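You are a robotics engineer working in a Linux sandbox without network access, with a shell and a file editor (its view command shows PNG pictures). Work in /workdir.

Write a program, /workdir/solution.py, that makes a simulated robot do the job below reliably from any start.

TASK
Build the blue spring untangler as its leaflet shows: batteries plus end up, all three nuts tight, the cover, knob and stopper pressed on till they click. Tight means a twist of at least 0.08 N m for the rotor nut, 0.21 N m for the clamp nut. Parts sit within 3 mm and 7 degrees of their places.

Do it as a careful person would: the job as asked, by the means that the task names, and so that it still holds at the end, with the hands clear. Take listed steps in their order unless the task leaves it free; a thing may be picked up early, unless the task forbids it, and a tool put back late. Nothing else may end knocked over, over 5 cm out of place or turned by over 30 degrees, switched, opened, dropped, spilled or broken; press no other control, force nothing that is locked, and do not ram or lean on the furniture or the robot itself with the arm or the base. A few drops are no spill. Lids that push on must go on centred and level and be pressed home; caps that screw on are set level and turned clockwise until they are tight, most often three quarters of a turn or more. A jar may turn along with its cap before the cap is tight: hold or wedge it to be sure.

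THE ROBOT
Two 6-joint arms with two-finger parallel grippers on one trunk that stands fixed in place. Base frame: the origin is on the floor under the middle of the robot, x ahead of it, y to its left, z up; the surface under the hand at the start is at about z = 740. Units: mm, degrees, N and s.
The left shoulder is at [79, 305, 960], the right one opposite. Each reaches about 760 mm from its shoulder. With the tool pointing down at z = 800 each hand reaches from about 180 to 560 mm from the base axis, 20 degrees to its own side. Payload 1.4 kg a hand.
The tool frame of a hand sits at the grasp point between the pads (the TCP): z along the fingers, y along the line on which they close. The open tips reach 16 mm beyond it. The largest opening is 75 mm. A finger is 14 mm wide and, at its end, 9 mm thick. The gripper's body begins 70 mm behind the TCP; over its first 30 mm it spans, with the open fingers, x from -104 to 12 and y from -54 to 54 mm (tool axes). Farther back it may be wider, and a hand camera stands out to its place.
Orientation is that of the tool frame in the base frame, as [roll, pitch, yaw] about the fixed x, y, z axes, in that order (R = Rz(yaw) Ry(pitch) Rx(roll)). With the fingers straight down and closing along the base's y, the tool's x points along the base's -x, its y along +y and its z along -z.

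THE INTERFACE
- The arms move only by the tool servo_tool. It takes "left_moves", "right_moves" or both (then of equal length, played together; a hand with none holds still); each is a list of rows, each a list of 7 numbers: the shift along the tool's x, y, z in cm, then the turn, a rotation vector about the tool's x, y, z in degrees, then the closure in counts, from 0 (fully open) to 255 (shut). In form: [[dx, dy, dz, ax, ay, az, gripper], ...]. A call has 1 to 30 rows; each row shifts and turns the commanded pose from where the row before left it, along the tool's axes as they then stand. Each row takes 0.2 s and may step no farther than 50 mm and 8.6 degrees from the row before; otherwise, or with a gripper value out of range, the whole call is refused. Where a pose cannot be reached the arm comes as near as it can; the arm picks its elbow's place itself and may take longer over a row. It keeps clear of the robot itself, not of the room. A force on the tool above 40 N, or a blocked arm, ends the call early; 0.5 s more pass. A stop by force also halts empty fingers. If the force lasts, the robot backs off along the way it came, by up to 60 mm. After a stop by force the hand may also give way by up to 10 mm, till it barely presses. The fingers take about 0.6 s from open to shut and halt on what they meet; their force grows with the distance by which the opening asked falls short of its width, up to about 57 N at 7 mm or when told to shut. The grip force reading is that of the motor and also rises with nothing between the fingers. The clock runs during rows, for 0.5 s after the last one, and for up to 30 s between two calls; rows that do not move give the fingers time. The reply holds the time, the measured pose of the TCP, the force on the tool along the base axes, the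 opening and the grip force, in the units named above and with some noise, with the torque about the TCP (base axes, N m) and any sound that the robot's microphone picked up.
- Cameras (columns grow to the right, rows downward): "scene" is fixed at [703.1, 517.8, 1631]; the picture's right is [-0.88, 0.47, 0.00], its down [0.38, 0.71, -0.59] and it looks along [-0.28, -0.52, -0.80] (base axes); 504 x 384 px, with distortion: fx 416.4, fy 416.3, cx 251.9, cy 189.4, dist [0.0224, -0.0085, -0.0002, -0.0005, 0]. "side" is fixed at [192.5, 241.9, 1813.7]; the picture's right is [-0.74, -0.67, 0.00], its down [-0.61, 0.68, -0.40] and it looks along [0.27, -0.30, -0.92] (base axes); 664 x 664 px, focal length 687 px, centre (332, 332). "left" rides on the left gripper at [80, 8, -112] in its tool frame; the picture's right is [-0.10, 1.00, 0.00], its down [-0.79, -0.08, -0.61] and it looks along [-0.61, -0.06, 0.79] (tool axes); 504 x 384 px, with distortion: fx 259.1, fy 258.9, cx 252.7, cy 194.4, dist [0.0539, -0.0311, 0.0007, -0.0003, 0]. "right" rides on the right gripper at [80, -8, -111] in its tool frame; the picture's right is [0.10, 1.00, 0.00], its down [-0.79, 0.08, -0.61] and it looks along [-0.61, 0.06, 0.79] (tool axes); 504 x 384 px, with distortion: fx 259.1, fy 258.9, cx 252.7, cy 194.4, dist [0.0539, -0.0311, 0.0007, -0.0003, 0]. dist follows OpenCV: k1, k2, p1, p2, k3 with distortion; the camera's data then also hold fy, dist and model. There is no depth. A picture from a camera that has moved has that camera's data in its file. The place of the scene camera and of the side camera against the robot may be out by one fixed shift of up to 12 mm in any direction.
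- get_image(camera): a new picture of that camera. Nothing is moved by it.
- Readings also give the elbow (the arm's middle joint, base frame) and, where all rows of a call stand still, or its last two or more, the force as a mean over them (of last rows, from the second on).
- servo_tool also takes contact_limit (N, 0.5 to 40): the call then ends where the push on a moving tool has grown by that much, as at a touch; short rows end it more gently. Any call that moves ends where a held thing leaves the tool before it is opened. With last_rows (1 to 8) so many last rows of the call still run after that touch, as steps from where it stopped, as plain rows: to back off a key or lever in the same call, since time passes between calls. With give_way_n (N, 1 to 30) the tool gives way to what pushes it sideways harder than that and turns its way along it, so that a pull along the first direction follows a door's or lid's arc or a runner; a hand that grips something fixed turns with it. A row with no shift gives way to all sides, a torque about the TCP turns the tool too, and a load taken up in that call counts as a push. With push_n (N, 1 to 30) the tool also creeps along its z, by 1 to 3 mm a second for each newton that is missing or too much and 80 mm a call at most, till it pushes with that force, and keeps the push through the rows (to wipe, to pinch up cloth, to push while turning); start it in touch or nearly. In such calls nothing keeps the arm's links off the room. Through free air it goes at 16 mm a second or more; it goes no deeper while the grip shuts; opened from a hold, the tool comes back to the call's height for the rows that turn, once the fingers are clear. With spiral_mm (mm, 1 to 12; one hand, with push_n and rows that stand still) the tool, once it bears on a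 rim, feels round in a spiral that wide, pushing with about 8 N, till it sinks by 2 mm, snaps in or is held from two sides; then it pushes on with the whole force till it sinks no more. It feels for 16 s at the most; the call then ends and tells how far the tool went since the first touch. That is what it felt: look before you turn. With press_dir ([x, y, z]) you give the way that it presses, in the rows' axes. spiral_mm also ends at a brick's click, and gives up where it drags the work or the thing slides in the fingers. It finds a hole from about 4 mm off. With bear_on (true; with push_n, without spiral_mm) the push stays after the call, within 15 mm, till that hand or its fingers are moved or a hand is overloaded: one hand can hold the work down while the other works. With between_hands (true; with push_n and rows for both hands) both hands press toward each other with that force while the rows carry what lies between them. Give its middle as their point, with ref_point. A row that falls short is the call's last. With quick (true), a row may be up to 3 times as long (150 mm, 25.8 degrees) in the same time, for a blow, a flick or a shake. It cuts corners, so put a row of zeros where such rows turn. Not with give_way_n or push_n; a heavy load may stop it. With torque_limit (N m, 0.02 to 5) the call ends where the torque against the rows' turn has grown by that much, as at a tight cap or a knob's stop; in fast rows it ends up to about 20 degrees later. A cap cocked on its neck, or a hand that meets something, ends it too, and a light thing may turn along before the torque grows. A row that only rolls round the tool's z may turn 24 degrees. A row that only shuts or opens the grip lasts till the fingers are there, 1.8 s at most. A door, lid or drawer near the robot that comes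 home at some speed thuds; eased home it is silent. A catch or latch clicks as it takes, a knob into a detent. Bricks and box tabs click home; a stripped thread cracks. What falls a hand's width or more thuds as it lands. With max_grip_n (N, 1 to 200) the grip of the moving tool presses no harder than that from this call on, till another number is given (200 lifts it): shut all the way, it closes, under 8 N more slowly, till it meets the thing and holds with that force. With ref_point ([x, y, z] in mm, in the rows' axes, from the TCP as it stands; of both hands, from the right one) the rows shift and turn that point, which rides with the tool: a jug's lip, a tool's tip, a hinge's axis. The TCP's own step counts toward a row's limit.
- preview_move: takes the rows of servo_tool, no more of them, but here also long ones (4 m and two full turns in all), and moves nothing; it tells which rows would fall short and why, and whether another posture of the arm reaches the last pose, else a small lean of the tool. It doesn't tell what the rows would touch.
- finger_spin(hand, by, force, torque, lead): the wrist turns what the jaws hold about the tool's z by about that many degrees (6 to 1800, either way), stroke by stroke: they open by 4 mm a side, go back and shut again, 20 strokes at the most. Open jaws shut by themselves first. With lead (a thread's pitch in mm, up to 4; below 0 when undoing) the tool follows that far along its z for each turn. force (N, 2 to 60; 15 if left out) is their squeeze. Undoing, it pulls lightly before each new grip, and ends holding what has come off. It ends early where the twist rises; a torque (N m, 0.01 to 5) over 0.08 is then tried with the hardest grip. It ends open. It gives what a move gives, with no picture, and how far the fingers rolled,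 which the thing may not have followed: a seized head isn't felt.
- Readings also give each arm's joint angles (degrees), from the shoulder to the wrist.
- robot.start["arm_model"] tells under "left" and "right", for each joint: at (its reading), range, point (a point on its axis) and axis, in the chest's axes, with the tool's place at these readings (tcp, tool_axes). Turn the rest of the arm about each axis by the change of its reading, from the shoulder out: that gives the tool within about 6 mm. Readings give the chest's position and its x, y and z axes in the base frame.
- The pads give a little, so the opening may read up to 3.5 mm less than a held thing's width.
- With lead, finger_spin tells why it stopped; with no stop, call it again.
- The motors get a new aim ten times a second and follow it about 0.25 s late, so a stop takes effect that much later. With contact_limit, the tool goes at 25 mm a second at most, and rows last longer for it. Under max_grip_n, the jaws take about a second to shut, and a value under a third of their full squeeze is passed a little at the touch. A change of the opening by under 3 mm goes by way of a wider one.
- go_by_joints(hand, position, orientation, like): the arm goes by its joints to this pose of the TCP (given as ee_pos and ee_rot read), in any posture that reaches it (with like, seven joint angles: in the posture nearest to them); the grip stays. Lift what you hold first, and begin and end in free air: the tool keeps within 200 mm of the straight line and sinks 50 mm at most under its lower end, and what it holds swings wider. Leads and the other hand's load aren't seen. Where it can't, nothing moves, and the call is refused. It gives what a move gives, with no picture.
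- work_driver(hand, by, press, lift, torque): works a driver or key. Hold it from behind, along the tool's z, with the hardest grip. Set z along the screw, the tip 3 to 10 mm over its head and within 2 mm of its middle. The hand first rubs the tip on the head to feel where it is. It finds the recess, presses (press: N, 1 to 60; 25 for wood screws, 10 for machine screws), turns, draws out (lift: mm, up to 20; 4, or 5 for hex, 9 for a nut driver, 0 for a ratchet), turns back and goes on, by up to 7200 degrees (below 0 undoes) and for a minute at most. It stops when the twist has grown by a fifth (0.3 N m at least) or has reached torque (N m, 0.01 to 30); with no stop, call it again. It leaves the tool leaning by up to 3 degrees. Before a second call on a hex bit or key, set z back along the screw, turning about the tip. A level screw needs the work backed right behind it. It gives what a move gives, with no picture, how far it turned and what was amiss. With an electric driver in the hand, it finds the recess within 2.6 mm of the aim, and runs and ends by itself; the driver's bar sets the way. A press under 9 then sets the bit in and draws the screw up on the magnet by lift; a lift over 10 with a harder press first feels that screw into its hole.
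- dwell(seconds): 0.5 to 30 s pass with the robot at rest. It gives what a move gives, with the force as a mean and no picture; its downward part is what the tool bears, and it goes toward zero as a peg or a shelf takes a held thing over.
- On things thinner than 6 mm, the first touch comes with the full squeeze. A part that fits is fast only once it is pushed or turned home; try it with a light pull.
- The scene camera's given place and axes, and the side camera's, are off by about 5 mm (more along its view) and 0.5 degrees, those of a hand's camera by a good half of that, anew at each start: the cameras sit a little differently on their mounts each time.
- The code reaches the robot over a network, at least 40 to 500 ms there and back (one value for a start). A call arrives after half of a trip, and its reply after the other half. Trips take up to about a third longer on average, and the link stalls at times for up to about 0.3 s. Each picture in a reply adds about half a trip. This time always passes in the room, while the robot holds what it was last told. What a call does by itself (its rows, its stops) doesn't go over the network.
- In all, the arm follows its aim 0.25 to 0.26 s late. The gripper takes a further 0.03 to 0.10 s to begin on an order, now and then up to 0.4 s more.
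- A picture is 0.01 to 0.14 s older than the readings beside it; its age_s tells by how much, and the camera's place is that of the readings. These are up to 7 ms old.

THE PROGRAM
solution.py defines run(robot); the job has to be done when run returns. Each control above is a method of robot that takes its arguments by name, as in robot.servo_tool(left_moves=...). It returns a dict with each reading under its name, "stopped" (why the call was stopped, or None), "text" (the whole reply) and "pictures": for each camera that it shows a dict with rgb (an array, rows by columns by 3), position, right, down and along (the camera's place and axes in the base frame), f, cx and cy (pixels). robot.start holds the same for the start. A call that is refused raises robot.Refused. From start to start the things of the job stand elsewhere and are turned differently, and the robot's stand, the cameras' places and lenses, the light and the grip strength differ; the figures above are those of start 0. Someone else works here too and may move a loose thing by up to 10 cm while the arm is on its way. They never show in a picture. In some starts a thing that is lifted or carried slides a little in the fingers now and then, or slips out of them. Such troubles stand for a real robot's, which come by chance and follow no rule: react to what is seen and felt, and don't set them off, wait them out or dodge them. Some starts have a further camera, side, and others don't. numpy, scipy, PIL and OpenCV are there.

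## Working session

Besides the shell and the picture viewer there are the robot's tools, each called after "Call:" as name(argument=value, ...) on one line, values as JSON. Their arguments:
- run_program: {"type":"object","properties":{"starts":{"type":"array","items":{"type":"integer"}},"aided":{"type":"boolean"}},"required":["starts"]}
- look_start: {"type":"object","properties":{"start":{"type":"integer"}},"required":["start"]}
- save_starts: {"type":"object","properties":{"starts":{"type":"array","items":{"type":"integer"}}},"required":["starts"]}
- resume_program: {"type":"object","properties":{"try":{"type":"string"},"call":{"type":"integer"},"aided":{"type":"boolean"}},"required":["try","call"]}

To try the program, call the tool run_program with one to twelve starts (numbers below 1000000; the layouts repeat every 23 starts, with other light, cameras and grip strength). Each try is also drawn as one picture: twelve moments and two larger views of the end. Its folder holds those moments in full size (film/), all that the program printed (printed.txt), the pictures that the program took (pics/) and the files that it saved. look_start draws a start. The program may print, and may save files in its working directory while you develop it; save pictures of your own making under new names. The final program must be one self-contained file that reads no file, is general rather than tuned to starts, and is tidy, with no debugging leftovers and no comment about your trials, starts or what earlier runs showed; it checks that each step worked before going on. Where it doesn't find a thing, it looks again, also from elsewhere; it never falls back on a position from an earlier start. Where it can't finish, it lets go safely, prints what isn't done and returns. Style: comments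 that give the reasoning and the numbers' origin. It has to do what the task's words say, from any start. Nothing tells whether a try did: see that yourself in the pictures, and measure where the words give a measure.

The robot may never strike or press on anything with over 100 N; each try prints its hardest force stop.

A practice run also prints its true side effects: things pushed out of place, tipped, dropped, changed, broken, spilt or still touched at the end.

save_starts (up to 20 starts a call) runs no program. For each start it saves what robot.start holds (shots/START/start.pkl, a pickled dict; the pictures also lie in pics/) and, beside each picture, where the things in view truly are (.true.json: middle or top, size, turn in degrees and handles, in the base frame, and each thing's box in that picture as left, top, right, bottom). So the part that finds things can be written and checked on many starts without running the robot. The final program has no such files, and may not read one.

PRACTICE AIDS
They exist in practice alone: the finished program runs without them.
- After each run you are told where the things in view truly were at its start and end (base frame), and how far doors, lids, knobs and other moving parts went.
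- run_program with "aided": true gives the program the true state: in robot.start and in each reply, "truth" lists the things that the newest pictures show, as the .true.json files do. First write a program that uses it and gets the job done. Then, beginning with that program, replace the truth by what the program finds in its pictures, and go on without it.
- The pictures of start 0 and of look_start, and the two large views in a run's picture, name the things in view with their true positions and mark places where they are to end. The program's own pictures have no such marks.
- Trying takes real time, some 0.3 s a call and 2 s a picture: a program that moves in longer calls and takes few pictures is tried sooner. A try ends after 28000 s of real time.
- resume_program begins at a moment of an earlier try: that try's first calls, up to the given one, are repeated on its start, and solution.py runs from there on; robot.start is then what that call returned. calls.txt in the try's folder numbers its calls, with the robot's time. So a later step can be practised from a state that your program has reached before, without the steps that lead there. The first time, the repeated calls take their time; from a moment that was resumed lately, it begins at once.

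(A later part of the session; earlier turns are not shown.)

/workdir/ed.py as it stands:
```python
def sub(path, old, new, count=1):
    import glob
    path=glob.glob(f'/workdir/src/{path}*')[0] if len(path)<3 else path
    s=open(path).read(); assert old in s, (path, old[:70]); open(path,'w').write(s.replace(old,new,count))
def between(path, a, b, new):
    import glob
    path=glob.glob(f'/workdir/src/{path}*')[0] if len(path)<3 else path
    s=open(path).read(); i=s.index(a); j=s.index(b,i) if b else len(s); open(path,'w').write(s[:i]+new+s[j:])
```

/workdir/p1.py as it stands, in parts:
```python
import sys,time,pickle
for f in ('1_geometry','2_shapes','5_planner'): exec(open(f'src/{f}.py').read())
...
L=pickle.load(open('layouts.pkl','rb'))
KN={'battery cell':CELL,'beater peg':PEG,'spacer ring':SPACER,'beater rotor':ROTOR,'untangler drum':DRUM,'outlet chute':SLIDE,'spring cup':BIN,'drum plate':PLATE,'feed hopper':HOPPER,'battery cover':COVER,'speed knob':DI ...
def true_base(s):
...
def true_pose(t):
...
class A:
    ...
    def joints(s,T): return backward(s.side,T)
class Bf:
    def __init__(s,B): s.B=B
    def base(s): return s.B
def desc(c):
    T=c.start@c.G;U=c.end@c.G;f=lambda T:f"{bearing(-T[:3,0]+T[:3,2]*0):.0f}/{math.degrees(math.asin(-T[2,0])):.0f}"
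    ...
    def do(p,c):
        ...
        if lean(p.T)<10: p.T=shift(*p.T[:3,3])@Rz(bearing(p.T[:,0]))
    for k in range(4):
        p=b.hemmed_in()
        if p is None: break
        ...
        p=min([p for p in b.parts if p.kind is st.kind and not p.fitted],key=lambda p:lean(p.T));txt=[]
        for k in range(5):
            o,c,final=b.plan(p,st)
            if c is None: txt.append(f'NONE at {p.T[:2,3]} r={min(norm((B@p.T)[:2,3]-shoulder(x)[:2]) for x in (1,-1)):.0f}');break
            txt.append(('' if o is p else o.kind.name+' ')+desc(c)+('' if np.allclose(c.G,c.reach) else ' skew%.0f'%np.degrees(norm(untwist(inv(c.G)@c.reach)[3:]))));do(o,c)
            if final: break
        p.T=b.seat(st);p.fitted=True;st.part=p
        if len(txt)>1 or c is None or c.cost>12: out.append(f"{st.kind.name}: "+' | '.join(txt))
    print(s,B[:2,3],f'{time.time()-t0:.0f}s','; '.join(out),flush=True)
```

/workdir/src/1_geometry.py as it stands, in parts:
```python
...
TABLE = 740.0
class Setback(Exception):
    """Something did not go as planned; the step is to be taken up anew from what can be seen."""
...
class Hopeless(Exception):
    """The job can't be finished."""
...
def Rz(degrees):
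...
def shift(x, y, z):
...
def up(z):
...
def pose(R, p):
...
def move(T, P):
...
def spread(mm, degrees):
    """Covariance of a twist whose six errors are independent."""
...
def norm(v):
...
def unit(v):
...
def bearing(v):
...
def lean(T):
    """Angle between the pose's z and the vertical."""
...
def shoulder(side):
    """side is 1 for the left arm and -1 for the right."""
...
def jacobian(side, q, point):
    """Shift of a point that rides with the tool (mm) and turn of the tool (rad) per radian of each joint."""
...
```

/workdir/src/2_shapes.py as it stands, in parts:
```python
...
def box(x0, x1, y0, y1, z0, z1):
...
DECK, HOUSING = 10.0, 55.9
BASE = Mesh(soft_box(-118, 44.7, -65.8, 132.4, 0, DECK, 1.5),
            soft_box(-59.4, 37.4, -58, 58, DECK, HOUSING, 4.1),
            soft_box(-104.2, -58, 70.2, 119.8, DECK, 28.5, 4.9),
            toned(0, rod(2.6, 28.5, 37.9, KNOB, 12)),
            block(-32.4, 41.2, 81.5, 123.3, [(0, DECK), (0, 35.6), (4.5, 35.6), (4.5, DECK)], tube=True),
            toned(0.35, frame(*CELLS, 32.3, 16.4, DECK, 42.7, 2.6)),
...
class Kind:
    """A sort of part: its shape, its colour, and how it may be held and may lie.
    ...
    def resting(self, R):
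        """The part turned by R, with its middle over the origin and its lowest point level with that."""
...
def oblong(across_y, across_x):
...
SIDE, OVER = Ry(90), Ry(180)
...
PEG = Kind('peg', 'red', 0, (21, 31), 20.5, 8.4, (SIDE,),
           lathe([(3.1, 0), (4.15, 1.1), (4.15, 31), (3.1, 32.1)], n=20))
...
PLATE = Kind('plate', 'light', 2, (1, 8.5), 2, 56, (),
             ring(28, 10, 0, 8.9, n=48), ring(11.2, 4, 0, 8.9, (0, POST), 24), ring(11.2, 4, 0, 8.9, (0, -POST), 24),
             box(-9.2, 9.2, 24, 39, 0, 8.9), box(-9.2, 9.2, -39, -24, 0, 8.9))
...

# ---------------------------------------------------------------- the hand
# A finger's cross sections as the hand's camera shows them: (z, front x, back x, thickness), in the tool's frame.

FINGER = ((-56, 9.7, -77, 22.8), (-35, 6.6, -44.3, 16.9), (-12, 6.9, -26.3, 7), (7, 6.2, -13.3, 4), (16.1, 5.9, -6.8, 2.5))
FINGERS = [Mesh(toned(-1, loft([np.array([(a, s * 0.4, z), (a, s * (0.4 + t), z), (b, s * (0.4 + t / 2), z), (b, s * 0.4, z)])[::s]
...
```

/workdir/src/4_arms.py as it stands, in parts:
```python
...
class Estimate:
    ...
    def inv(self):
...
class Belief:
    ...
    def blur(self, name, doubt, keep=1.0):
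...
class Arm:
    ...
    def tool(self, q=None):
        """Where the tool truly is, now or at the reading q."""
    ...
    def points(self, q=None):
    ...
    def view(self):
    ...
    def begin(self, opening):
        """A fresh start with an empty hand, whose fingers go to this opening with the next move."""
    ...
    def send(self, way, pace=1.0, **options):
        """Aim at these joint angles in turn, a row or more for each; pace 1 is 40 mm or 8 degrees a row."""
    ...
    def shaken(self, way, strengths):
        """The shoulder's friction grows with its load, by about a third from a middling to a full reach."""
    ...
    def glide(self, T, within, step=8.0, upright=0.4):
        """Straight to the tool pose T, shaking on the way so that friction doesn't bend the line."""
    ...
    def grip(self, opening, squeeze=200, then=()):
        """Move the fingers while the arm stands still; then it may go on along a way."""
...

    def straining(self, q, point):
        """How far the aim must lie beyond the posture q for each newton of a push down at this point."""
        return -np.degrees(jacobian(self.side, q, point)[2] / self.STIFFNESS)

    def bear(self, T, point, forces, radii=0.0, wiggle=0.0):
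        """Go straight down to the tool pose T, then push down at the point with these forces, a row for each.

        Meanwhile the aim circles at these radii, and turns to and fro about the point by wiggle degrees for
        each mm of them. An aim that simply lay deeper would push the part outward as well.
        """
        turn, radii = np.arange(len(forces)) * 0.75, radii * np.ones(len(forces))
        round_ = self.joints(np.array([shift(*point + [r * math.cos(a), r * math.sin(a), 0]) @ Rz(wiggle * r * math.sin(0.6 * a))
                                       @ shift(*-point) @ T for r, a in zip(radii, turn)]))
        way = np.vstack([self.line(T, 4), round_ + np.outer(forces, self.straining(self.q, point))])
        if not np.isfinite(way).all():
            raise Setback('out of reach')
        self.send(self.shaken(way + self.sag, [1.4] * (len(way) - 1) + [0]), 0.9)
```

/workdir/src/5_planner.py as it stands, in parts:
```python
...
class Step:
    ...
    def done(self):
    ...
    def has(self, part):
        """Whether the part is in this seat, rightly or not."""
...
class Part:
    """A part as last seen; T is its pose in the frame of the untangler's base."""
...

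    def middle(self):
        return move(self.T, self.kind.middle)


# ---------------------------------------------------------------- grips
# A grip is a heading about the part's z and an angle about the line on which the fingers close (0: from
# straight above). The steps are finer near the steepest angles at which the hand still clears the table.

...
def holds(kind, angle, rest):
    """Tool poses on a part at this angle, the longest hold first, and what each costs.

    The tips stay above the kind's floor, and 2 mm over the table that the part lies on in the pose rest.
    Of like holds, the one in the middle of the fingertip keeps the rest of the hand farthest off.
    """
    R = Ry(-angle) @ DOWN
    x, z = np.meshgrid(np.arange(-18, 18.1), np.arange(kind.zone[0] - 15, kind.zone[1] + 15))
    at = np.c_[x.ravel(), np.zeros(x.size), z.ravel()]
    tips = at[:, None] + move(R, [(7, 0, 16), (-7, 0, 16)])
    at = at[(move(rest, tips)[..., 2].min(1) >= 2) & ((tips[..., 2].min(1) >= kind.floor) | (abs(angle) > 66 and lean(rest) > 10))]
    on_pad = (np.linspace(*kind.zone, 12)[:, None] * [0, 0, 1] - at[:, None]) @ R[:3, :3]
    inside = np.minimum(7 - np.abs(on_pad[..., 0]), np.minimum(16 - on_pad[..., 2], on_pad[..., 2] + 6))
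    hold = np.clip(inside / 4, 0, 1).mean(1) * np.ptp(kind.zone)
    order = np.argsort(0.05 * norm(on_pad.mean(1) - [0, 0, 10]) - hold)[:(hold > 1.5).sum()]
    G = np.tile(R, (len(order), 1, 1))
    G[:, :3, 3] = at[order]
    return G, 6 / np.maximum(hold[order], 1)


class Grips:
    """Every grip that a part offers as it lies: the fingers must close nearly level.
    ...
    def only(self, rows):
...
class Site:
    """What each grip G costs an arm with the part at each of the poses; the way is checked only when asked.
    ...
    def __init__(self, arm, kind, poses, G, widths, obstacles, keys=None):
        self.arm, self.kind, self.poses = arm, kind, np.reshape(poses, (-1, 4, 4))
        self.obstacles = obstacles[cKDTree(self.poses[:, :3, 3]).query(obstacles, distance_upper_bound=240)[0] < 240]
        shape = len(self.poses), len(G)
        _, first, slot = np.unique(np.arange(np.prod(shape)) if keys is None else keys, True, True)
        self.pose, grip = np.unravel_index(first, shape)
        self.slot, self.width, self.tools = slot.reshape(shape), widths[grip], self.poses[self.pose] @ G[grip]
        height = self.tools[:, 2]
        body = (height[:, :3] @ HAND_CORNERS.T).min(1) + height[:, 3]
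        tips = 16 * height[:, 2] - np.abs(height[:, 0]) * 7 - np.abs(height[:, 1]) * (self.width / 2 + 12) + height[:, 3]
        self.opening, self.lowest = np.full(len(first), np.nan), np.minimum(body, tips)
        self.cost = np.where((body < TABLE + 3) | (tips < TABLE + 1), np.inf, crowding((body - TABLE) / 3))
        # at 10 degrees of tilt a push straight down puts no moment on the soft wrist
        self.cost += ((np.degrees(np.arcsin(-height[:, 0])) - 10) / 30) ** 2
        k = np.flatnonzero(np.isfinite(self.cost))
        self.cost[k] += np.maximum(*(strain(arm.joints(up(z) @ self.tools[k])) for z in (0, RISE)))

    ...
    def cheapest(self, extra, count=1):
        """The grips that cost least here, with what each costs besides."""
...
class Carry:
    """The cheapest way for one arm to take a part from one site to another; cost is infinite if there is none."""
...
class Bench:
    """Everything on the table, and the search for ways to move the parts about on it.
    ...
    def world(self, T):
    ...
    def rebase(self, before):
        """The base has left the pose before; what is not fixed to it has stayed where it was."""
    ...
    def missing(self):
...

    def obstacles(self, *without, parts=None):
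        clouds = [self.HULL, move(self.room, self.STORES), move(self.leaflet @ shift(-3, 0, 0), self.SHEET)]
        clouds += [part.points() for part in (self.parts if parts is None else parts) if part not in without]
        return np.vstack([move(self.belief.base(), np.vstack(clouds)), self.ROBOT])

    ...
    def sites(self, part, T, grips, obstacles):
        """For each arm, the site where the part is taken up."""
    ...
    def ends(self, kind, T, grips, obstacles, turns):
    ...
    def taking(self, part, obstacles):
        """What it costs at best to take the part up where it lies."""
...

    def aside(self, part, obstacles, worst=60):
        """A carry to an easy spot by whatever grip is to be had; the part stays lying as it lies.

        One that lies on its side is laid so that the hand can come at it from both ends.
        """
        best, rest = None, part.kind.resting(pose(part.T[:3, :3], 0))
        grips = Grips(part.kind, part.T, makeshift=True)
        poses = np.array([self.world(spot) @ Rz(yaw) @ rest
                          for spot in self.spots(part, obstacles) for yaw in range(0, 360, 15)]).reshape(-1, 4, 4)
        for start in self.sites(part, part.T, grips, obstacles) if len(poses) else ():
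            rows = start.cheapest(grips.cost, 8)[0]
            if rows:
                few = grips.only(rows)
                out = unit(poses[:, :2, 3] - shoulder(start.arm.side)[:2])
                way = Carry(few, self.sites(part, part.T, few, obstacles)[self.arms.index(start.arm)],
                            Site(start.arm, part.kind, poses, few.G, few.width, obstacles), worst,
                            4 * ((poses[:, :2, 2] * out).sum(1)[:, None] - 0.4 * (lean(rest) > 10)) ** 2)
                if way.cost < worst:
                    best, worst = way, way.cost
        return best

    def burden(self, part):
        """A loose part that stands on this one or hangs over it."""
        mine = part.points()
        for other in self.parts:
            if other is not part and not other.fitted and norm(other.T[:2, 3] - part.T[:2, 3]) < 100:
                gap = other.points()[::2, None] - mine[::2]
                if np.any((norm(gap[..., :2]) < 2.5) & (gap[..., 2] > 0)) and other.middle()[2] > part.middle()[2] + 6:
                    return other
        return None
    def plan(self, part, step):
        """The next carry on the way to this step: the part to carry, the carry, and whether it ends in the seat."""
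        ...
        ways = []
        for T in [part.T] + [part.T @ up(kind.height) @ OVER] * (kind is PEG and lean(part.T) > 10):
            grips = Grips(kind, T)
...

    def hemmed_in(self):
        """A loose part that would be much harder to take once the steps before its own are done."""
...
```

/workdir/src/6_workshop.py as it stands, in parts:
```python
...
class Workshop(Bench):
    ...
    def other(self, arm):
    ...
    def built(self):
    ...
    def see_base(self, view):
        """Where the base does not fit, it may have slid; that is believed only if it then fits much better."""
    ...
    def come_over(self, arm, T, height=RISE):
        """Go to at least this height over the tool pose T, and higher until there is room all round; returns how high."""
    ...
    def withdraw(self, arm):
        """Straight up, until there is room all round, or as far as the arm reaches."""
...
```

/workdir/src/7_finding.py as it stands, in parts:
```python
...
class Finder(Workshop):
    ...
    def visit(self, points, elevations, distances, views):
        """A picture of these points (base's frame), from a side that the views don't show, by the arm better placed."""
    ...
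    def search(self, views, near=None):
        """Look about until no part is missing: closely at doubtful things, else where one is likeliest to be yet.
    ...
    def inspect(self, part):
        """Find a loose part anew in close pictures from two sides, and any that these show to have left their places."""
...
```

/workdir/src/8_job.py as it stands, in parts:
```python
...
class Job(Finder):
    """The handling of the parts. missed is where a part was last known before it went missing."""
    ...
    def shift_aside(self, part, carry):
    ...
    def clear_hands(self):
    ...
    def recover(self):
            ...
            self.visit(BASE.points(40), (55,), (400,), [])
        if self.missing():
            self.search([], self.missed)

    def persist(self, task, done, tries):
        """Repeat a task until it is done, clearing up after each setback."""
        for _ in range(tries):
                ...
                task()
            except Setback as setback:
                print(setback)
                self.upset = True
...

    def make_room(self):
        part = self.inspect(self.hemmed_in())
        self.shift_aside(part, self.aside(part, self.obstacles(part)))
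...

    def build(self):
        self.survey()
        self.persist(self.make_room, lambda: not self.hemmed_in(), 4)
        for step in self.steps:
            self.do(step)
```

```bash
cd /workdir && cat /tmp/bash_jobs.1000/78307840942c/stdout /tmp/bash_jobs.1000/78307840942c/stderr
```

```text
0 [ 535.4 -145.5] 36s spacer: L 1 -7/10>-50/10 | R 8 50/20>90/20; rotor: L 2 -2/10>-70/10 | R 3 60/20>80/20
1 [585.4 -95.5] 77s battery cover: L 2 -9/30>40/30 | R 8 40/52>0/52; rotor: L 7 -27/35>-20/35 | L 16 -40/70>0/70; peg: NONE at [77.6 27.5] r=646; chute: R 2 -94/25>90/25 | R 4 0/43>0/43; plate: R 2 -37/20>70/20 | R 6 -20/35>40/35
2 [ 535.4 -145.5] 37s battery cover: L 1 5/30>-20/30 | L 8 -20/52>0/52; rotor: L 3 -5/25>-50/25 | R 3 40/20>80/20; drum: R 4 -12/49>-70/49 | R 1 30/20>70/20
3 [535.4   4.5] 117s battery cover: L 10 52/30>0/30 | L 8 0/52>0/52; rotor: L 6 -15/20>-0/20 | L 16 -20/70>-0/70; clamp nut: NONE at [ 90.6 -13.5] r=636
4 [535.4  54.5] 72s rotor: L 5 34/15>-10/15 | L 16 -20/70>0/70; cup: L 1 16/20>90/20 | L 1 0/30>0/30; drum: R 1 -90/5>120/5 | L 2 -60/30>-60/30
5 [585.4  54.5] 69s battery cover: L 25 -75/55>0/55; rotor: L 6 -59/25>10/25 | L 16 -20/70>0/70; peg: NONE at [ 106.3 -317. ] r=633; plate: R 4 16/40>60/40 | L 7 60/35>-40/35
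6 [535.4  54.5] 74s battery cover: L 0 -32/10>0/10 | L 8 0/52>0/52; rotor: L 9 8/46>-80/46 | L 16 -0/70>-0/70; drum: L 5 -51/52>-50/52 | L 2 90/30>-70/30
7 [535.4  54.5] 94s rotor: L 5 -16/15>-10/15 | L 16 -0/70>-0/70; drum: R 2 -7/35>10/35 | R 4 -70/40>70/40; chute: L 1 -74/10>90/10 | L 4 0/43>0/43
8 [535.4 -45.5] 86s spacer: L 13 -104/40>-0/40; rotor: L 6 -25/25>10/25 | R 16 20/70>-0/70
9 [535.4  54.5] 100s battery cover: L 1 -80/10>-20/10 | L 8 -20/52>0/52; rotor: L 7 12/35>-10/35 | L 17 -40/70>0/70; drum: R 3 -1/40>20/40 | R 4 -70/40>70/40
10 [535.4 -95.5] 58s rotor: L 2 -6/10>10/10 | R 4 40/20>80/20; drum: R 2 -19/35>80/35 | R 1 -50/25>70/25; hopper: R 15 -28/8>-90/-60
11 [ 535.4 -145.5] 32s speed knob: L 29 -20/52>-50/52; rotor: L 2 15/10>-80/10 | R 3 40/20>80/20; chute: R 3 -9/35>10/35 | R 4 100/43>0/43
12 [535.4 254.5] 28s battery cover: L 11 38/55>-37/55 skew2 | L 10 -37/52>-0/52; rotor: L 4 38/35>50/35 | L 2 -40/10>-100/10; drum: L 1 -40/25>30/25 | L 1 130/15>-70/15; chute: L 1 -134/10>90/10 | L 4 0/43>0/43
13 [535.4  54.5] 76s rotor: L 5 -9/15>-10/15 | L 16 -20/70>0/70; cup: L 1 10/25>90/25 | L 1 0/30>0/30
14 [535.4 254.5] 84s early spacer L 9 -66/46>-51/46; rotor: L 6 32/46>-50/46 | L 2 -80/15>-80/15; chute: L 5 -30/51>-105/51 | R 3 75/35>110/-27 | L 4 20/43>0/43; plate: R 7 24/49>-10/49 | L 5 20/20>-60/20
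15 [535.4  54.5] 62s battery cover: L 1 -6/25>-20/25 | L 8 -20/52>0/52; rotor: L 5 81/15>-10/15 | L 16 -0/70>-0/70
16 [535.4  54.5] 87s battery cover: L 0 71/10>40/10 | L 8 40/52>-0/52; rotor: L 5 11/15>-10/15 | L 16 0/70>0/70; drum: R 6 28/58>70/58 | L 2 -120/30>-60/30
17 [585.4 -95.5] 45s rotor: L 15 0/52>-10/52 | R 16 20/70>-0/70; chute: R 2 2/30>90/30 | R 4 0/43>0/43
18 [ 535.4 -145.5] 92s cup: L 0 -59/10>-70/10 | R 2 20/35>0/35; clamp nut: NONE at [ 80.6 -30.5] r=570
19 [535.4 -45.5] 65s rotor: L 6 -3/25>10/25 | R 16 20/70>0/70; cup: L 0 -14/10>-0/10 | L 1 -0/30>-0/30
20 [535.4  54.5] 85s rotor: L 5 50/15>-10/15 | L 16 0/70>0/70
21 [535.4 -45.5] 62s battery cover: L 0 32/5>40/5 | L 8 40/52>-0/52; rotor: L 6 13/25>10/25 | R 16 20/70>0/70; chute: R 1 41/5>100/5 | L 4 -80/43>0/43; plate: hopper R 1 5/20>50/20 | R 6 -14/30>60/30
22 [535.4 -45.5] 64s rotor: L 8 -18/43>-10/43 | R 16 20/70>-0/70; chute: R 3 72/35>50/35 | L 4 -40/43>0/43; plate: hopper R 1 17/15>47/15 | R 6 -36/30>60/30
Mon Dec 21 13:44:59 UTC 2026
```

```bash
cd /workdir && ls shots/1/pics; cat sh.py; python3 - <<'EOF'
import cv2,glob,numpy as np,os
ims=[]
for s in (1,3,5,18):
    for t in (s,s+23):
        f=glob.glob(f'shots/{t}/pics/*side.png')
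        if f: break
    f=f[0] if f else glob.glob(f'shots/{s}/pics/*scene.png')[0]
    im=cv2.imread(f); print(f,im.shape); im=cv2.resize(im,(800,int(800*im.shape[0]/im.shape[1])),interpolation=cv2.INTER_CUBIC)
    im=np.vstack([im,np.zeros((800-im.shape[0],800,3),'uint8')]); ims.append(im)
cv2.imwrite('v/a.png',np.vstack([np.hstack(ims[:2]),np.hstack(ims[2:])]))
EOF
```

```text
000_left.json
000_left.png
000_left.true.json
000_right.json
000_right.png
000_right.true.json
000_scene.json
000_scene.png
000_scene.true.json
000_side.json
000_side.png
000_side.true.json
import sys,cv2,glob,numpy as np
fs=[f for a in sys.argv[2:] for f in sorted(glob.glob(a))];n=int(sys.argv[1]);ims=[cv2.imread(f) for f in fs]
S=min(1560//n,max(max(i.shape[:2]) for i in ims))
ims=[cv2.resize(i,None,fx=S/max(i.shape[:2]),fy=S/max(i.shape[:2]),interpolation=cv2.INTER_AREA) if max(i.shape[:2])>S else i for i in ims]
for f,i in zip(fs,ims): cv2.putText(i,f.split('/')[-1][:-4],(2,12),0,.45,(255,255,0))
h=max(i.shape[0] for i in ims);w=max(i.shape[1] for i in ims)
ims=[cv2.copyMakeBorder(i,0,h-i.shape[0],0,w-i.shape[1],0) for i in ims];ims+=[ims[0]*0]*(-len(ims)%n)
cv2.imwrite('/workdir/v/a.png',np.vstack([np.hstack(ims[i:i+n]) for i in range(0,len(ims),n)]))
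shots/1/pics/000_side.png (664, 664, 3)
shots/3/pics/000_side.png (664, 664, 3)
shots/5/pics/000_side.png (664, 664, 3)
shots/18/pics/000_side.png (664, 664, 3)
```

View /workdir/v/a.png

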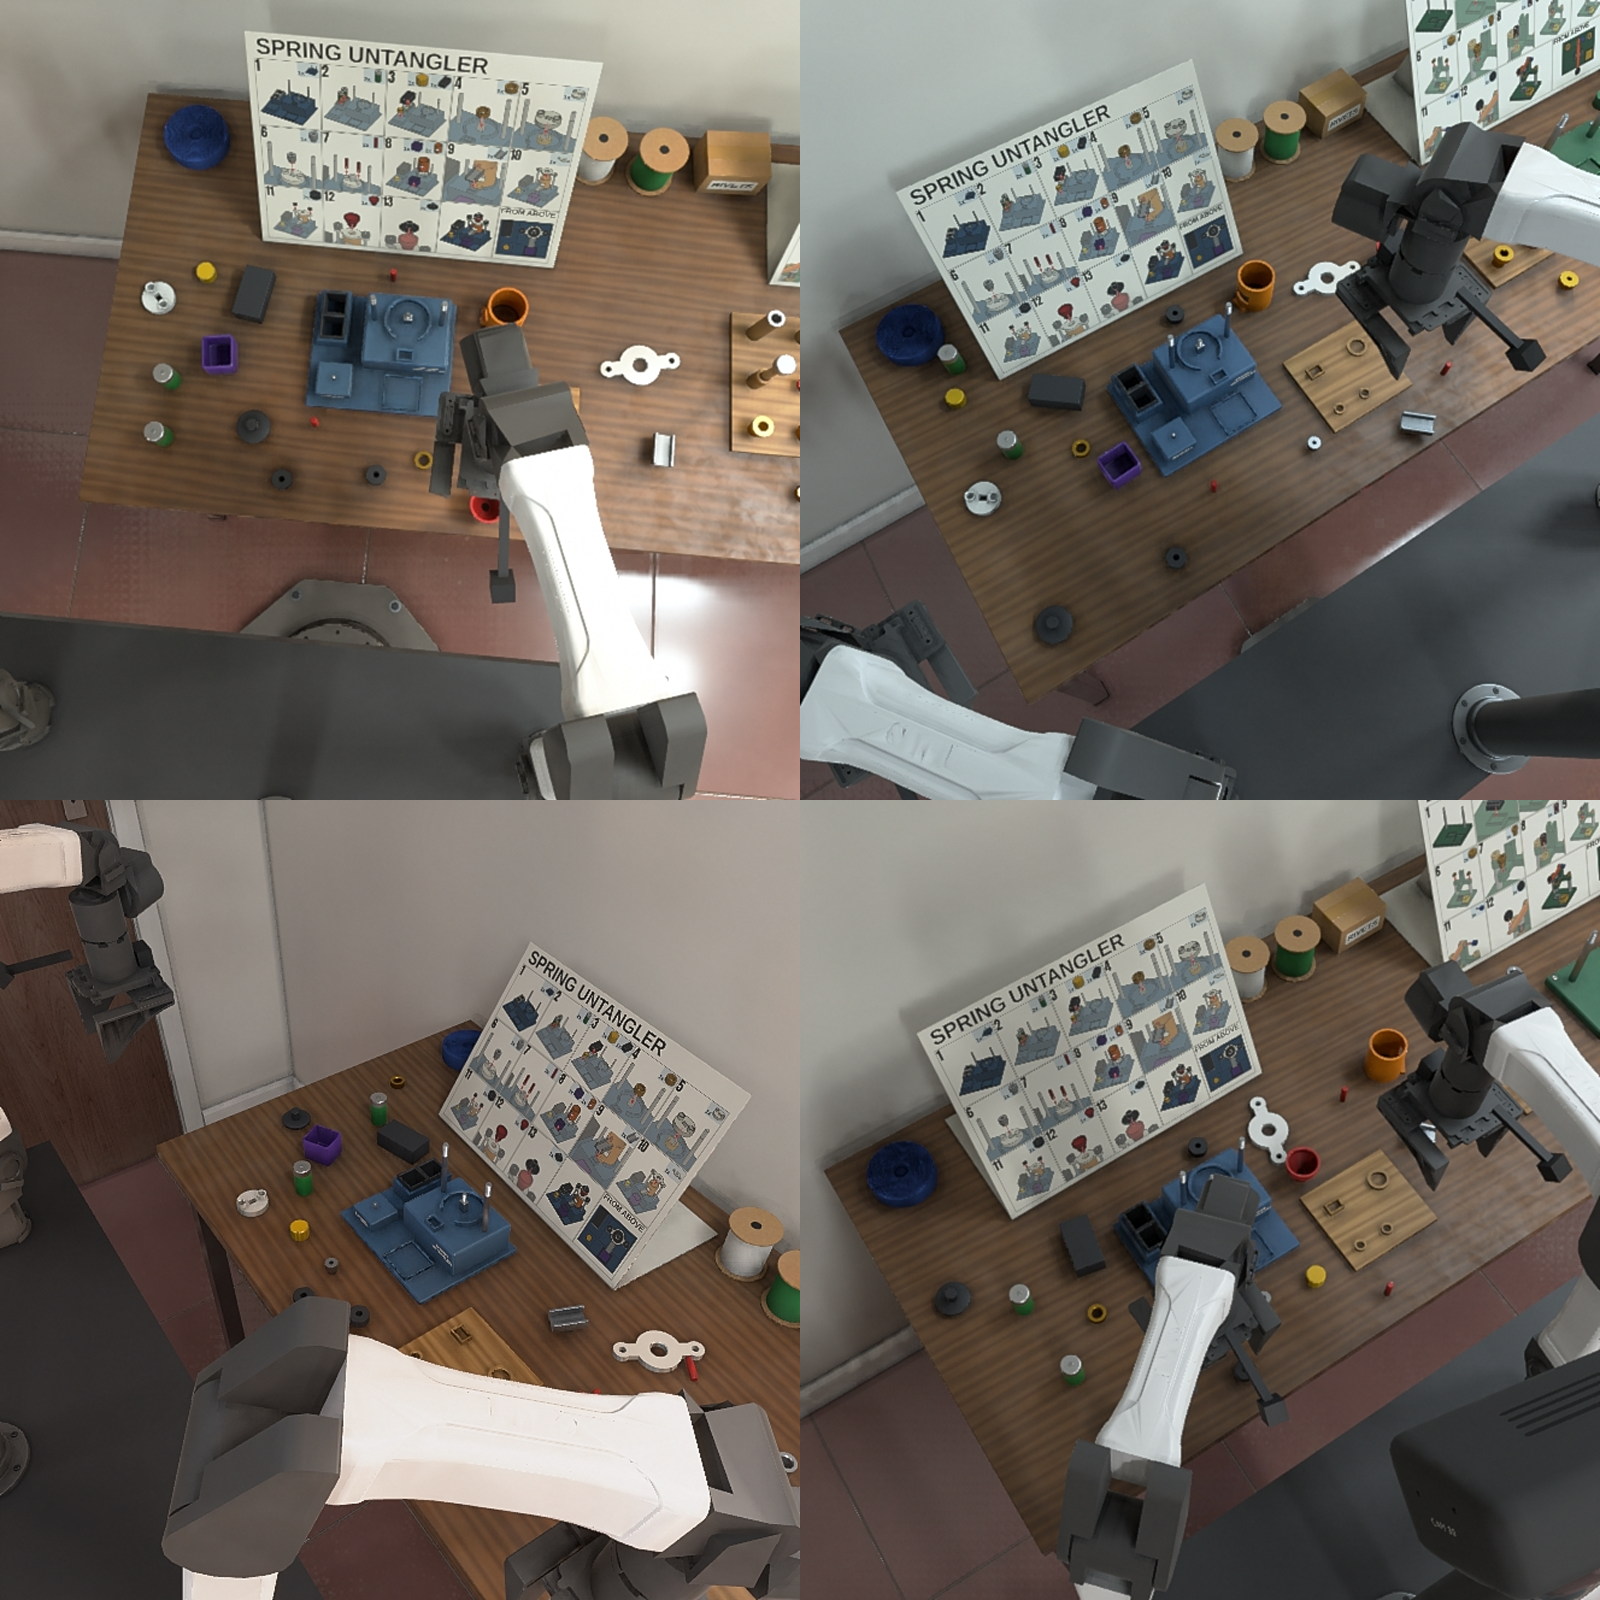

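```bash
cd /workdir && cat > p5.py <<'EOF'
import sys; A0=sys.argv[1:]; sys.argv=sys.argv[:1]; __name__='x'
exec(open('p1.py').read())
def setup(s):
    B=true_base(s);b=Bench(Bf(B),[A(1),A(-1)])
    b.parts=[Part(KN[t['name']],inv(B)@true_pose(t)) for t in L[s][1]];return b,B
for s in map(int,A0):
    b,B=setup(s)
    p=[p for p in b.parts if p.T[0,3]>50 and abs(p.T[1,3])<60][0]
    print(s,p.kind.name,p.T[:3,3],[(q.kind.name,q.T[:2,3].round().tolist()) for q in b.parts if norm(q.T[:2,3]-[-35,33])<220])
    g=Grips(p.kind,p.T); gm=Grips(p.kind,p.T,True)
    for dx in (0,-20,-40,-60,-90):
        row=[]
        for dy in (-60,-40,-20,0,20,40,60):
            ob=b.obstacles(parts=[]); n=len(b.HULL); ob[:n]+=[dx,dy,0]
            row.append(min(min(site.cheapest(g.cost)[1],default=np.inf) for site in b.sites(p,p.T,g,ob)))
        print(dx,np.array(row))
    ob=b.obstacles(parts=[]); t=time.time()
    print('makeshift',[site.cheapest(gm.cost,3)[1] for site in b.sites(p,p.T,gm,ob)],time.time()-t)
EOF
(python3 p5.py 1 18 > p1a.txt & python3 p5.py 3 7 8 > p1b.txt; wait); cat p1a.txt p1b.txt
```

```text
1 peg [77.6 27.5  0. ] [('peg', [78.0, 28.0]), ('peg', [-142.0, 116.0]), ('spacer', [-180.0, -36.0]), ('drum', [32.0, -130.0]), ('battery cover', [34.0, 220.0]), ('rotor nut', [-137.0, -130.0]), ('clamp nut', [-206.0, 26.0])]
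0 [11.7 15.8 31.3  inf  inf  inf  inf]
-20 [ 7.  10.7 28.5 14.8  7.1  4.1  3.6]
-40 [ 6.9 10.7  4.8  4.8  2.8  2.5  2.4]
-60 [4.8 4.8 4.8 3.2 2.8 2.5 2.4]
-90 [3.2 3.2 3.2 2.8 2.8 2.5 2.4]
makeshift [array([], dtype=float64), array([], dtype=float64)] 4.642452716827393
18 clamp nut [ 80.6 -30.5   0. ] [('spacer', [-52.0, 214.0]), ('rotor', [-165.0, 168.0]), ('plate', [52.0, -130.0]), ('hopper', [-30.0, -128.0]), ('battery cover', [39.0, 182.0]), ('speed knob', [-167.0, -54.0]), ('rotor nut', [-157.0, 22.0]), ('clamp nut', [81.0, -30.0]), ('clamp nut', [-223.0, 98.0])]
0 [inf 5.2 5.2 inf 5.4 1.2 1.2]
-20 [2.9 8.6 4.  1.2 1.2 1.2 1.2]
-40 [1.6 1.5 1.5 1.2 1.2 1.2 1.2]
-60 [1.6 1.5 1.5 1.2 1.2 1.2 1.2]
-90 [1.2 1.2 1.2 1.2 1.2 1.2 1.2]
makeshift [array([], dtype=float64), array([11.7])] 7.681061506271362
3 clamp nut [ 90.6 -13.5   0. ] [('peg', [-167.0, 84.0]), ('spacer', [-19.0, 208.0]), ('drum', [58.0, -132.0]), ('cup', [-75.0, 176.0]), ('battery cover', [71.0, 196.0]), ('rotor nut', [-189.0, -68.0]), ('clamp nut', [91.0, -14.0])]
0 [ 8.6 34.4  inf  inf  inf  6.4  2.8]
-20 [ 6.9 17.5 32.1 18.9  3.8  2.2  2.1]
-40 [2.6 2.8 2.8 2.2 1.9 1.9 1.9]
-60 [2.6 2.6 2.8 2.2 1.9 1.9 1.9]
-90 [2.2 2.2 2.2 1.9 1.9 1.9 1.9]
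makeshift [array([], dtype=float64), array([], dtype=float64)] 4.8757829666137695
7 speed knob [89.6 31.5  0. ] [('battery', [23.0, 176.0]), ('peg', [52.0, -146.0]), ('rotor', [-86.0, 242.0]), ('chute', [-222.0, -58.0]), ('speed knob', [90.0, 32.0]), ('rotor nut', [-227.0, -8.0]), ('clamp nut', [-173.0, 158.0]), ('clamp nut', [-207.0, 104.0])]
0 [1.6 1.9 5.1 6.5 inf inf inf]
-20 [ 1.5  1.5  1.5  3.7 10.1 10.9 10.7]
-40 [1.5 1.5 1.5 2.  2.5 2.5 2.5]
-60 [1.5 1.5 1.5 2.  2.  2.  2. ]
-90 [1.5 1.5 1.5 1.7 1.7 1.7 1.7]
makeshift [array([6.5, 9.6, 9.8]), array([], dtype=float64)] 4.5076892375946045
8 rotor nut [ 77.6 -45.5   0. ] [('battery', [-15.0, 222.0]), ('battery', [56.0, 174.0]), ('chute', [-205.0, 16.0]), ('plate', [24.0, -118.0]), ('rotor nut', [78.0, -46.0]), ('clamp nut', [-168.0, 188.0])]
0 [3.4 3.4 8.8 5.9 2.7 2.3 2.3]
-20 [8.3 3.6 2.8 2.3 2.3 2.3 2.3]
-40 [2.5 2.4 2.3 2.3 2.3 2.3 2.3]
-60 [2.5 2.4 2.3 2.3 2.3 2.3 2.3]
-90 [2.4 2.3 2.3 2.3 2.3 2.3 2.3]
makeshift [array([], dtype=float64), array([5.9, 6.4, 6.5])] 4.17711877822876
```

```bash
cd /workdir && cat > p6.py <<'EOF'
import sys; A0=sys.argv[1:]; sys.argv=sys.argv[:1]; __name__='x'
exec(open('p1.py').read())
s=5
B=true_base(s);b=Bench(Bf(B),[A(1),A(-1)])
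b.parts=[Part(KN[t['name']],inv(B)@true_pose(t)) for t in L[s][1]]
for t in L[s][1]:
    if t['tilt']>5 or t['name']=='drum plate': print({k:t[k] for k in t if k not in('box',)})
p=[p for p in b.parts if p.kind is PEG and lean(p.T)>10][0]; pl=[p for p in b.parts if p.kind is PLATE][0]
print(p.T,pl.T)
print([(q.kind.name,q.T[:2,3].round().tolist()) for q in b.parts if norm(q.T[:2,3]-p.T[:2,3])<150])
for yaw in range(0,180,15):
    T=shift(*p.middle()[:2],0)@Rz(yaw)@PEG.rests[1]; out=[]
    for ms in (False,True):
        g=Grips(PEG,T,ms)
        for ob in (b.obstacles(p),b.obstacles(p,pl)):
            out.append(min(min(site.cheapest(g.cost)[1],default=np.inf) for site in b.sites(p,T,g,ob)))
    print(yaw,np.array(out))
print('plate',b.taking(pl,b.obstacles(pl)), b.taking(pl,b.obstacles(pl,p)))
EOF
python3 p6.py; python3 - <<'EOF'
import cv2
a=cv2.imread('/workdir/shots/5/pics/000_side.png')[420:500,490:610]
b=cv2.imread('/workdir/shots/28/pics/000_scene.png')
c=cv2.imread('/workdir/shots/5/pics/000_scene.png')
cv2.imwrite('/workdir/v/a.png',cv2.hconcat([cv2.resize(a,(576,384),interpolation=cv2.INTER_CUBIC),b,c]))
EOF
```

```text
{'name': 'beater peg', 'centre': [683.0, -276.0, 744.0], 'size': [9.0, 9.0, 32.0], 'yaw': 147.0, 'tilt': 90, 'foot_top_z': [738.0, 750.0]}
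{'name': 'drum plate', 'centre': [668.0, -235.0, 744.0], 'size': [112.0, 56.0, 9.0], 'yaw': 146.0, 'tilt': 0, 'foot_top_z': [740.0, 749.0]}
{'name': 'feed hopper', 'centre': [515.0, -235.0, 757.0], 'size': [47.0, 47.0, 42.0], 'yaw': -2.0, 'tilt': 69, 'foot_top_z': [719.0, 796.0]}
[[  -0.     0.8   -0.5  106.3]
 [  -0.    -0.5   -0.8 -317. ]
 [  -1.     0.     0.     4.1]
 [   0.     0.     0.     1. ]] [[  -0.6    0.8    0.    82.6]
 [  -0.8   -0.6    0.  -289.5]
 [   0.     0.     1.     0. ]
 [   0.     0.     0.     1. ]]
[('peg', [106.0, -317.0]), ('peg', [-34.0, -300.0]), ('plate', [83.0, -290.0])]
0 [inf inf inf inf]
15 [inf inf inf inf]
30 [inf inf inf inf]
45 [inf inf inf inf]
60 [inf inf inf inf]
75 [inf inf inf inf]
90 [inf inf inf inf]
105 [inf inf inf inf]
120 [inf inf inf inf]
135 [inf inf inf inf]
150 [inf inf inf inf]
165 [inf inf inf inf]
plate 3.128315857658591 3.128315857658591
```

View /workdir/v/a.png

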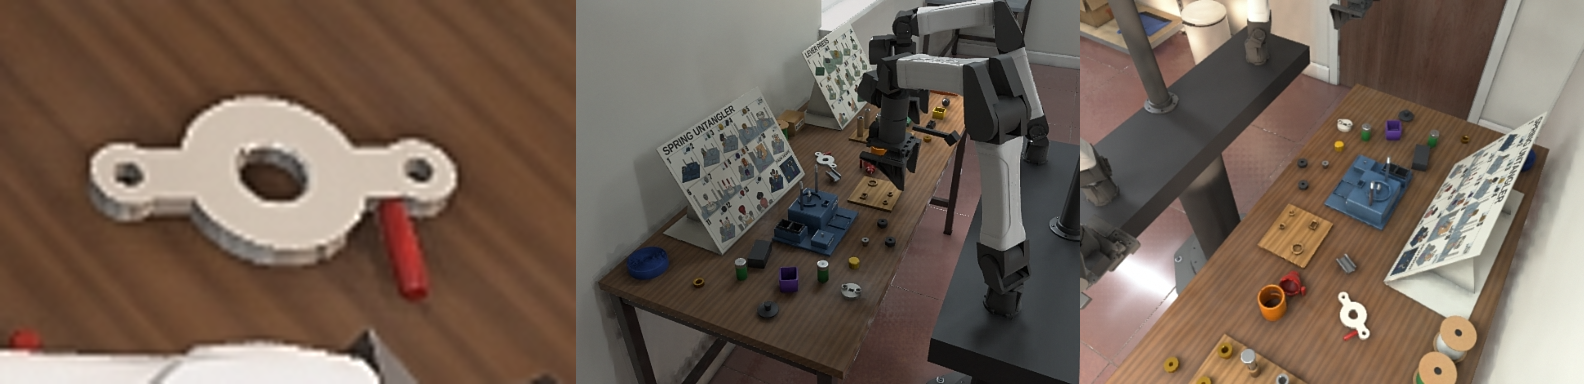

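```bash
cd /workdir && cat > e4.py <<'EOF'
from ed import *
sub('5', """    The tips stay above the kind's floor, and 2 mm over the table that the part lies on in the pose rest.
""", """    The tips stay above the kind's floor, and 2 mm over the table that the part lies on in the pose rest;
    for a part as thin as a peg they brush it.
""")
sub('5', "    at = at[(move(rest, tips)[..., 2].min(1) >= 2) & ((tips[..., 2].min(1) >= kind.floor) | (abs(angle) > 66 and lean(rest) > 10))]",
"""    low = 0.2 if kind.radius < 5 else 2
    at = at[(move(rest, tips)[..., 2].min(1) >= low) & ((tips[..., 2].min(1) >= kind.floor) | (abs(angle) > 35 and lean(rest) > 10))]""")
sub('5', "(tips < TABLE + 1)", "(tips < TABLE - 0.5)")
sub('5', '''    def middle(self):
        return move(self.T, self.kind.middle)
''', '''    def middle(self):
        return move(self.T, self.kind.middle)

    def poses(self):
        """Either end of a lying peg may become its top."""
        return [self.T] + [self.T @ up(PEG.height) @ OVER] * (self.kind is PEG and lean(self.T) > 10)
''')
sub('5', "for T in [part.T] + [part.T @ up(kind.height) @ OVER] * (kind is PEG and lean(part.T) > 10):", "for T in part.poses():")
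between('5', "    def aside(", "    def burden(", '''    def aside(self, part, obstacles, worst=60):
        """A carry to an easy spot by whatever grip is to be had; the part stays lying as it lies.

        One that lies on its side is laid so that the hand can come at it from both ends.
        """
        best, spots = None, self.spots(part, obstacles)
        for T in part.poses() if spots else ():
            rest, grips = part.kind.resting(pose(T[:3, :3], 0)), Grips(part.kind, T, makeshift=True)
            poses = np.array([self.world(spot) @ Rz(yaw) @ rest for spot in spots for yaw in range(0, 360, 15)])
            for k, start in enumerate(self.sites(part, T, grips, obstacles)):
                few = grips.only(start.cheapest(grips.cost, 8)[0])
                if len(few.G):
                    out = unit(poses[:, :2, 3] - shoulder(start.arm.side)[:2])
                    way = Carry(few, self.sites(part, T, few, obstacles)[k],
                                Site(start.arm, part.kind, poses, few.G, few.width, obstacles), worst,
                                4 * ((poses[:, :2, 2] * out).sum(1)[:, None] - 0.4 * (lean(rest) > 10)) ** 2)
                    if way.cost < worst:
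                        best, worst = way, way.cost
        return best

''')
EOF
python3 e4.py; python3 p6.py | tail -13
```

```text
0 [inf inf inf 7.9]
15 [inf inf inf 8.6]
30 [inf 6.8 inf 6.8]
45 [inf inf inf 11.]
60 [ inf  inf  inf 14.4]
75 [inf inf inf inf]
90 [inf inf inf inf]
105 [inf inf inf inf]
120 [ inf  inf  inf 11.3]
135 [ inf 20.5  inf  7.9]
150 [inf 4.2 inf 4.2]
165 [inf 6.3 inf 5.7]
plate 3.128315857658591 3.128315857658591
```

```bash
cd /workdir && cat > e5.py <<'EOF'
from ed import *
sub('2', "\n\n\n# ---------------------------------------------------------------- the hand", """
# the box under the knob, by which the base can be pulled
HANDLE = Kind('base', None, 2, (3, 16), 3, oblong(49.6, 46.2), (), box(-23.1, 23.1, -24.8, 24.8, 0, 18.5))
HANDLE_PLACE = shift(-81.1, 95, DECK)


# ---------------------------------------------------------------- the hand""")
between('4', "    def straining(", "    def bear(", '''    def straining(self, q, point, direction=(0, 0, -1)):
        """How far the aim must lie beyond the posture q for each newton of a push at this point."""
        return np.degrees(direction @ jacobian(self.side, q, point)[:3] / self.STIFFNESS)

''')
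sub('4', "\n        self.send(self.shaken(way + self.sag, [1.4] * (len(way) - 1) + [0]), 0.9)\n", '''
        self.send(self.shaken(way + self.sag, [1.4] * (len(way) - 1) + [0]), 0.9)

    def pull(self, way):
        """Drag what the hand holds along this straight way; the pull grows by a newton whenever it stalls."""
        start, ahead, gone, force = self.tool().T, unit(way), 0, 1
        while gone < norm(way) - 3:
            if force > 20:
                raise Setback('the base does not slide')
            q = self.joints(shift(*ahead * min(gone + 4, norm(way))) @ start)
            self.send(self.shaken([q + force * self.straining(q, start[:3, 3], ahead)] * 5, (1.5, 1.4, 1.2, 1.05, 0)))
            before, gone = gone, (self.tool().T - start)[:3, 3] @ ahead
            force += gone - before < 1.5
        self.send([self.q])
''')
sub('5', """    def obstacles(self, *without, parts=None):
        clouds = [self.HULL, move""", """    def obstacles(self, *without, parts=None, hull=HULL):
        clouds = [hull, move""")
sub('5', "    def hemmed_in(self):", '''    def shut_in(self):
        """A loose part between the base and the leaflet, where the posts keep every hand from it."""
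        for part in self.parts:
            if not part.fitted and part.T[0, 3] > 40 and abs(part.T[1, 3]) < 120 and not any(step.has(part) for step in self.steps):
                if self.taking(part, self.obstacles(parts=[other for other in self.parts if other.fitted])) > 11:
                    return part
        return None

    def slide(self, part):
        """The best shift of the base to free such a part, the space that it sweeps, and the parts that stand in that.

        It ends 38 mm from where it stood at first, toward the robot, which keeps it within 5 cm of its place.
        """
        plans = []
        for heading in range(130, 211, 20):
            way = move(self.room @ Rz(heading), [38, 0, 0]) * [1, 1, 0]
            swept = np.vstack([self.HULL + way / 2, self.HULL + way])
            near = cKDTree(swept[:, :2])
            hit = [other for other in self.parts if not other.fitted and other is not part and near.query(other.points()[:, :2])[0].min() < 10]
            plans.append((self.taking(part, self.obstacles(parts=[], hull=self.HULL + way)) + 5 * len(hit), way, swept, hit))
        return min(plans, key=lambda plan: plan[0])[1:]

    def hauling(self, way):
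        """The carry that takes the base by its handle along this way."""
        grips, rest = Grips(HANDLE, np.eye(4)), self.HULL[(np.abs(self.HULL - HANDLE_PLACE[:3, 3]).max(1) > 29) | (self.HULL[:, 2] < DECK + 1)]
        starts = self.sites(Part(HANDLE, HANDLE_PLACE), HANDLE_PLACE, grips, self.obstacles(hull=rest))
        ends = self.ends(HANDLE, shift(*way) @ HANDLE_PLACE, grips, self.obstacles(hull=rest + way), np.array([0]))
        return self.carry(grips, starts, ends, 45)

    def hemmed_in(self):''')
sub('8', "    def make_room(self):\n", '''    def pull_base(self):
        """Pull the base clear of a part that is shut in behind it; parts that stand in its way go first."""
        way, swept, hit = self.slide(self.shut_in())
        if hit:
            part = self.inspect(hit[0])
            return self.shift_aside(part, self.aside(part, self.obstacles(part), move(self.belief.base(), swept)))
        carry = self.hauling(way)
        if carry is None or norm(way) < 10:
            raise Setback('no way to make room behind the base')
        arm = carry.arm
        arm.begin(carry.opening)
        self.come_over(arm, self.world(HANDLE_PLACE) @ carry.G)
        for height in (18, 0):
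            self.see_base(arm.view())
            arm.glide(self.world(up(height) @ HANDLE_PLACE) @ carry.G, 2)
        arm.grip(0)
        before, start = self.belief.base(), arm.tool().T
        try:
            arm.pull(before[:3, :3] @ way)
        finally:
            T = arm.tool().T @ inv(start) @ self.world(HANDLE_PLACE)
            self.belief.value['base'] = shift(*T[:2, 3], TABLE + DECK) @ Rz(bearing(T[:, 0])) @ inv(HANDLE_PLACE)
            self.belief.blur('base', spread((4, 4, 0), (0, 0, 4)))
            self.rebase(before)
        arm.grip(carry.opening)
        self.withdraw(arm)
        self.visit(BASE.points(40), (55,), (330, 400), [])

    def make_room(self):
''')
sub('5', '''    def aside(self, part, obstacles, worst=60):
        """A carry to an easy spot by whatever grip is to be had; the part stays lying as it lies.
''', '''    def aside(self, part, obstacles, *keep_free):
        """A carry to an easy spot by whatever grip is to be had; the part stays lying as it lies.
''')
sub('5', "        best, spots = None, self.spots(part, obstacles)\n", "        best, worst, spots = None, 60, self.spots(part, np.vstack([obstacles, *keep_free]))\n")
between('8', "    def build(self):", None, '''    def build(self):
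        if not self.persist(self.survey, lambda: self.surveyed, 3):
            raise Hopeless('the parts were not found')
        self.persist(self.pull_base, lambda: not self.shut_in(), 5)
        self.persist(self.make_room, lambda: not self.hemmed_in(), 4)
        for step in self.steps:
            self.do(step)

    def finish(self):
        """Set down whatever is held, draw both hands back, and tell what is left to do."""
        for _ in range(3):
            with contextlib.suppress(Setback):
                self.clear_hands()
                break
        left = [step.kind.name + ' (not tight)' * step.done() for step in self.steps if not (step.done() and step.tight)]
        print('Not done: ' + ', '.join(left) if left else 'The untangler is built.')


def run(robot):
    job = Job(robot)
    try:
        job.build()
    except Hopeless as reason:
        print('Giving up:', reason)
    job.finish()
''')
sub('8', """        if self.missing():
            self.search([], self.missed)""", """        if self.surveyed and self.missing():
            self.search([], self.missed)""")
sub('8', "            except Setback as setback:\n                print(setback)", "            except (Setback, ValueError, self.robot.Refused) as setback:\n                print(setback)")
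sub('8', '''"""Repeat a task until it is done, clearing up after each setback."""''', '''"""Repeat a task until it is done, clearing up after each setback; a search with nothing to choose from is one too."""''')
EOF
python3 e5.py
python3 - <<'EOF'
s=open('/workdir/p1.py').read()
s=s.replace("    def base(s): return s.B\n","    def base(s): return s.B\n")
s=s.replace("    for k in range(4):\n        p=b.hemmed_in()","""    for k in range(5):
        p=b.shut_in()
        if p is None: break
        way,swept,hit=b.slide(p)
        if hit: c=b.aside(hit[0],b.obstacles(hit[0]),move(B,swept)); out.append(f'clear {hit[0].kind.name} '+desc(c)); do(hit[0],c); continue
        c=b.hauling(way); out.append(f'pull {way} '+(desc(c) if c else 'NONE'))
        B0=B; B=b.belief.B=B@shift(*way)@HANDLE_PLACE@Rz(float(os.environ.get('YAW',0)))@inv(HANDLE_PLACE); b.rebase(B0)
    for k in range(4):
        p=b.hemmed_in()""").replace('import sys,time','import os,sys,time')
open('/workdir/p1.py','w').write(s)
EOF
(YAW=6 python3 p1.py 1 18 > p1a.txt & YAW=-6 python3 p1.py 3 5 > p1b.txt; wait); cat p1a.txt p1b.txt
```

```text
1 [557.5 -79.9] 64s clear peg L 1 -40/10>-25/10; pull [-37.4   6.6   0. ] R 5 90/35>90/35; battery cover: L 2 -9/30>46/30 | R 8 46/52>6/52; rotor: L 7 -57/30>-4/30 | R 16 6/70>6/70; peg: R 12 44/43>86/43; chute: R 2 -94/30>96/30 | R 4 6/43>6/43
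18 [ 507.5 -143.1] 36s clear speed knob R 1 15/10>-30/10; clear rotor nut R 1 29/0>44/0; pull [-37.4  -6.6   0. ] R 4 90/15>90/15
3 [492.1 -22.5] 51s pull [-32.9 -19.    0. ] L 4 -90/20>-90/20; battery cover: L 6 -128/-15>54/-15 | L 8 54/52>-6/52; rotor: L 2 -25/10>-16/10 | R 3 54/20>74/20
5 [585.4  54.5] 65s battery cover: L 25 -75/55>0/55; rotor: L 6 -59/25>10/25 | L 16 -20/70>0/70; peg: R 23 57/48>-33/48 skew29 | L 7 -33/48>-140/-35 | L 7 -50/40>-30/40; plate: R 4 16/40>60/40 | L 7 60/35>-40/35
```

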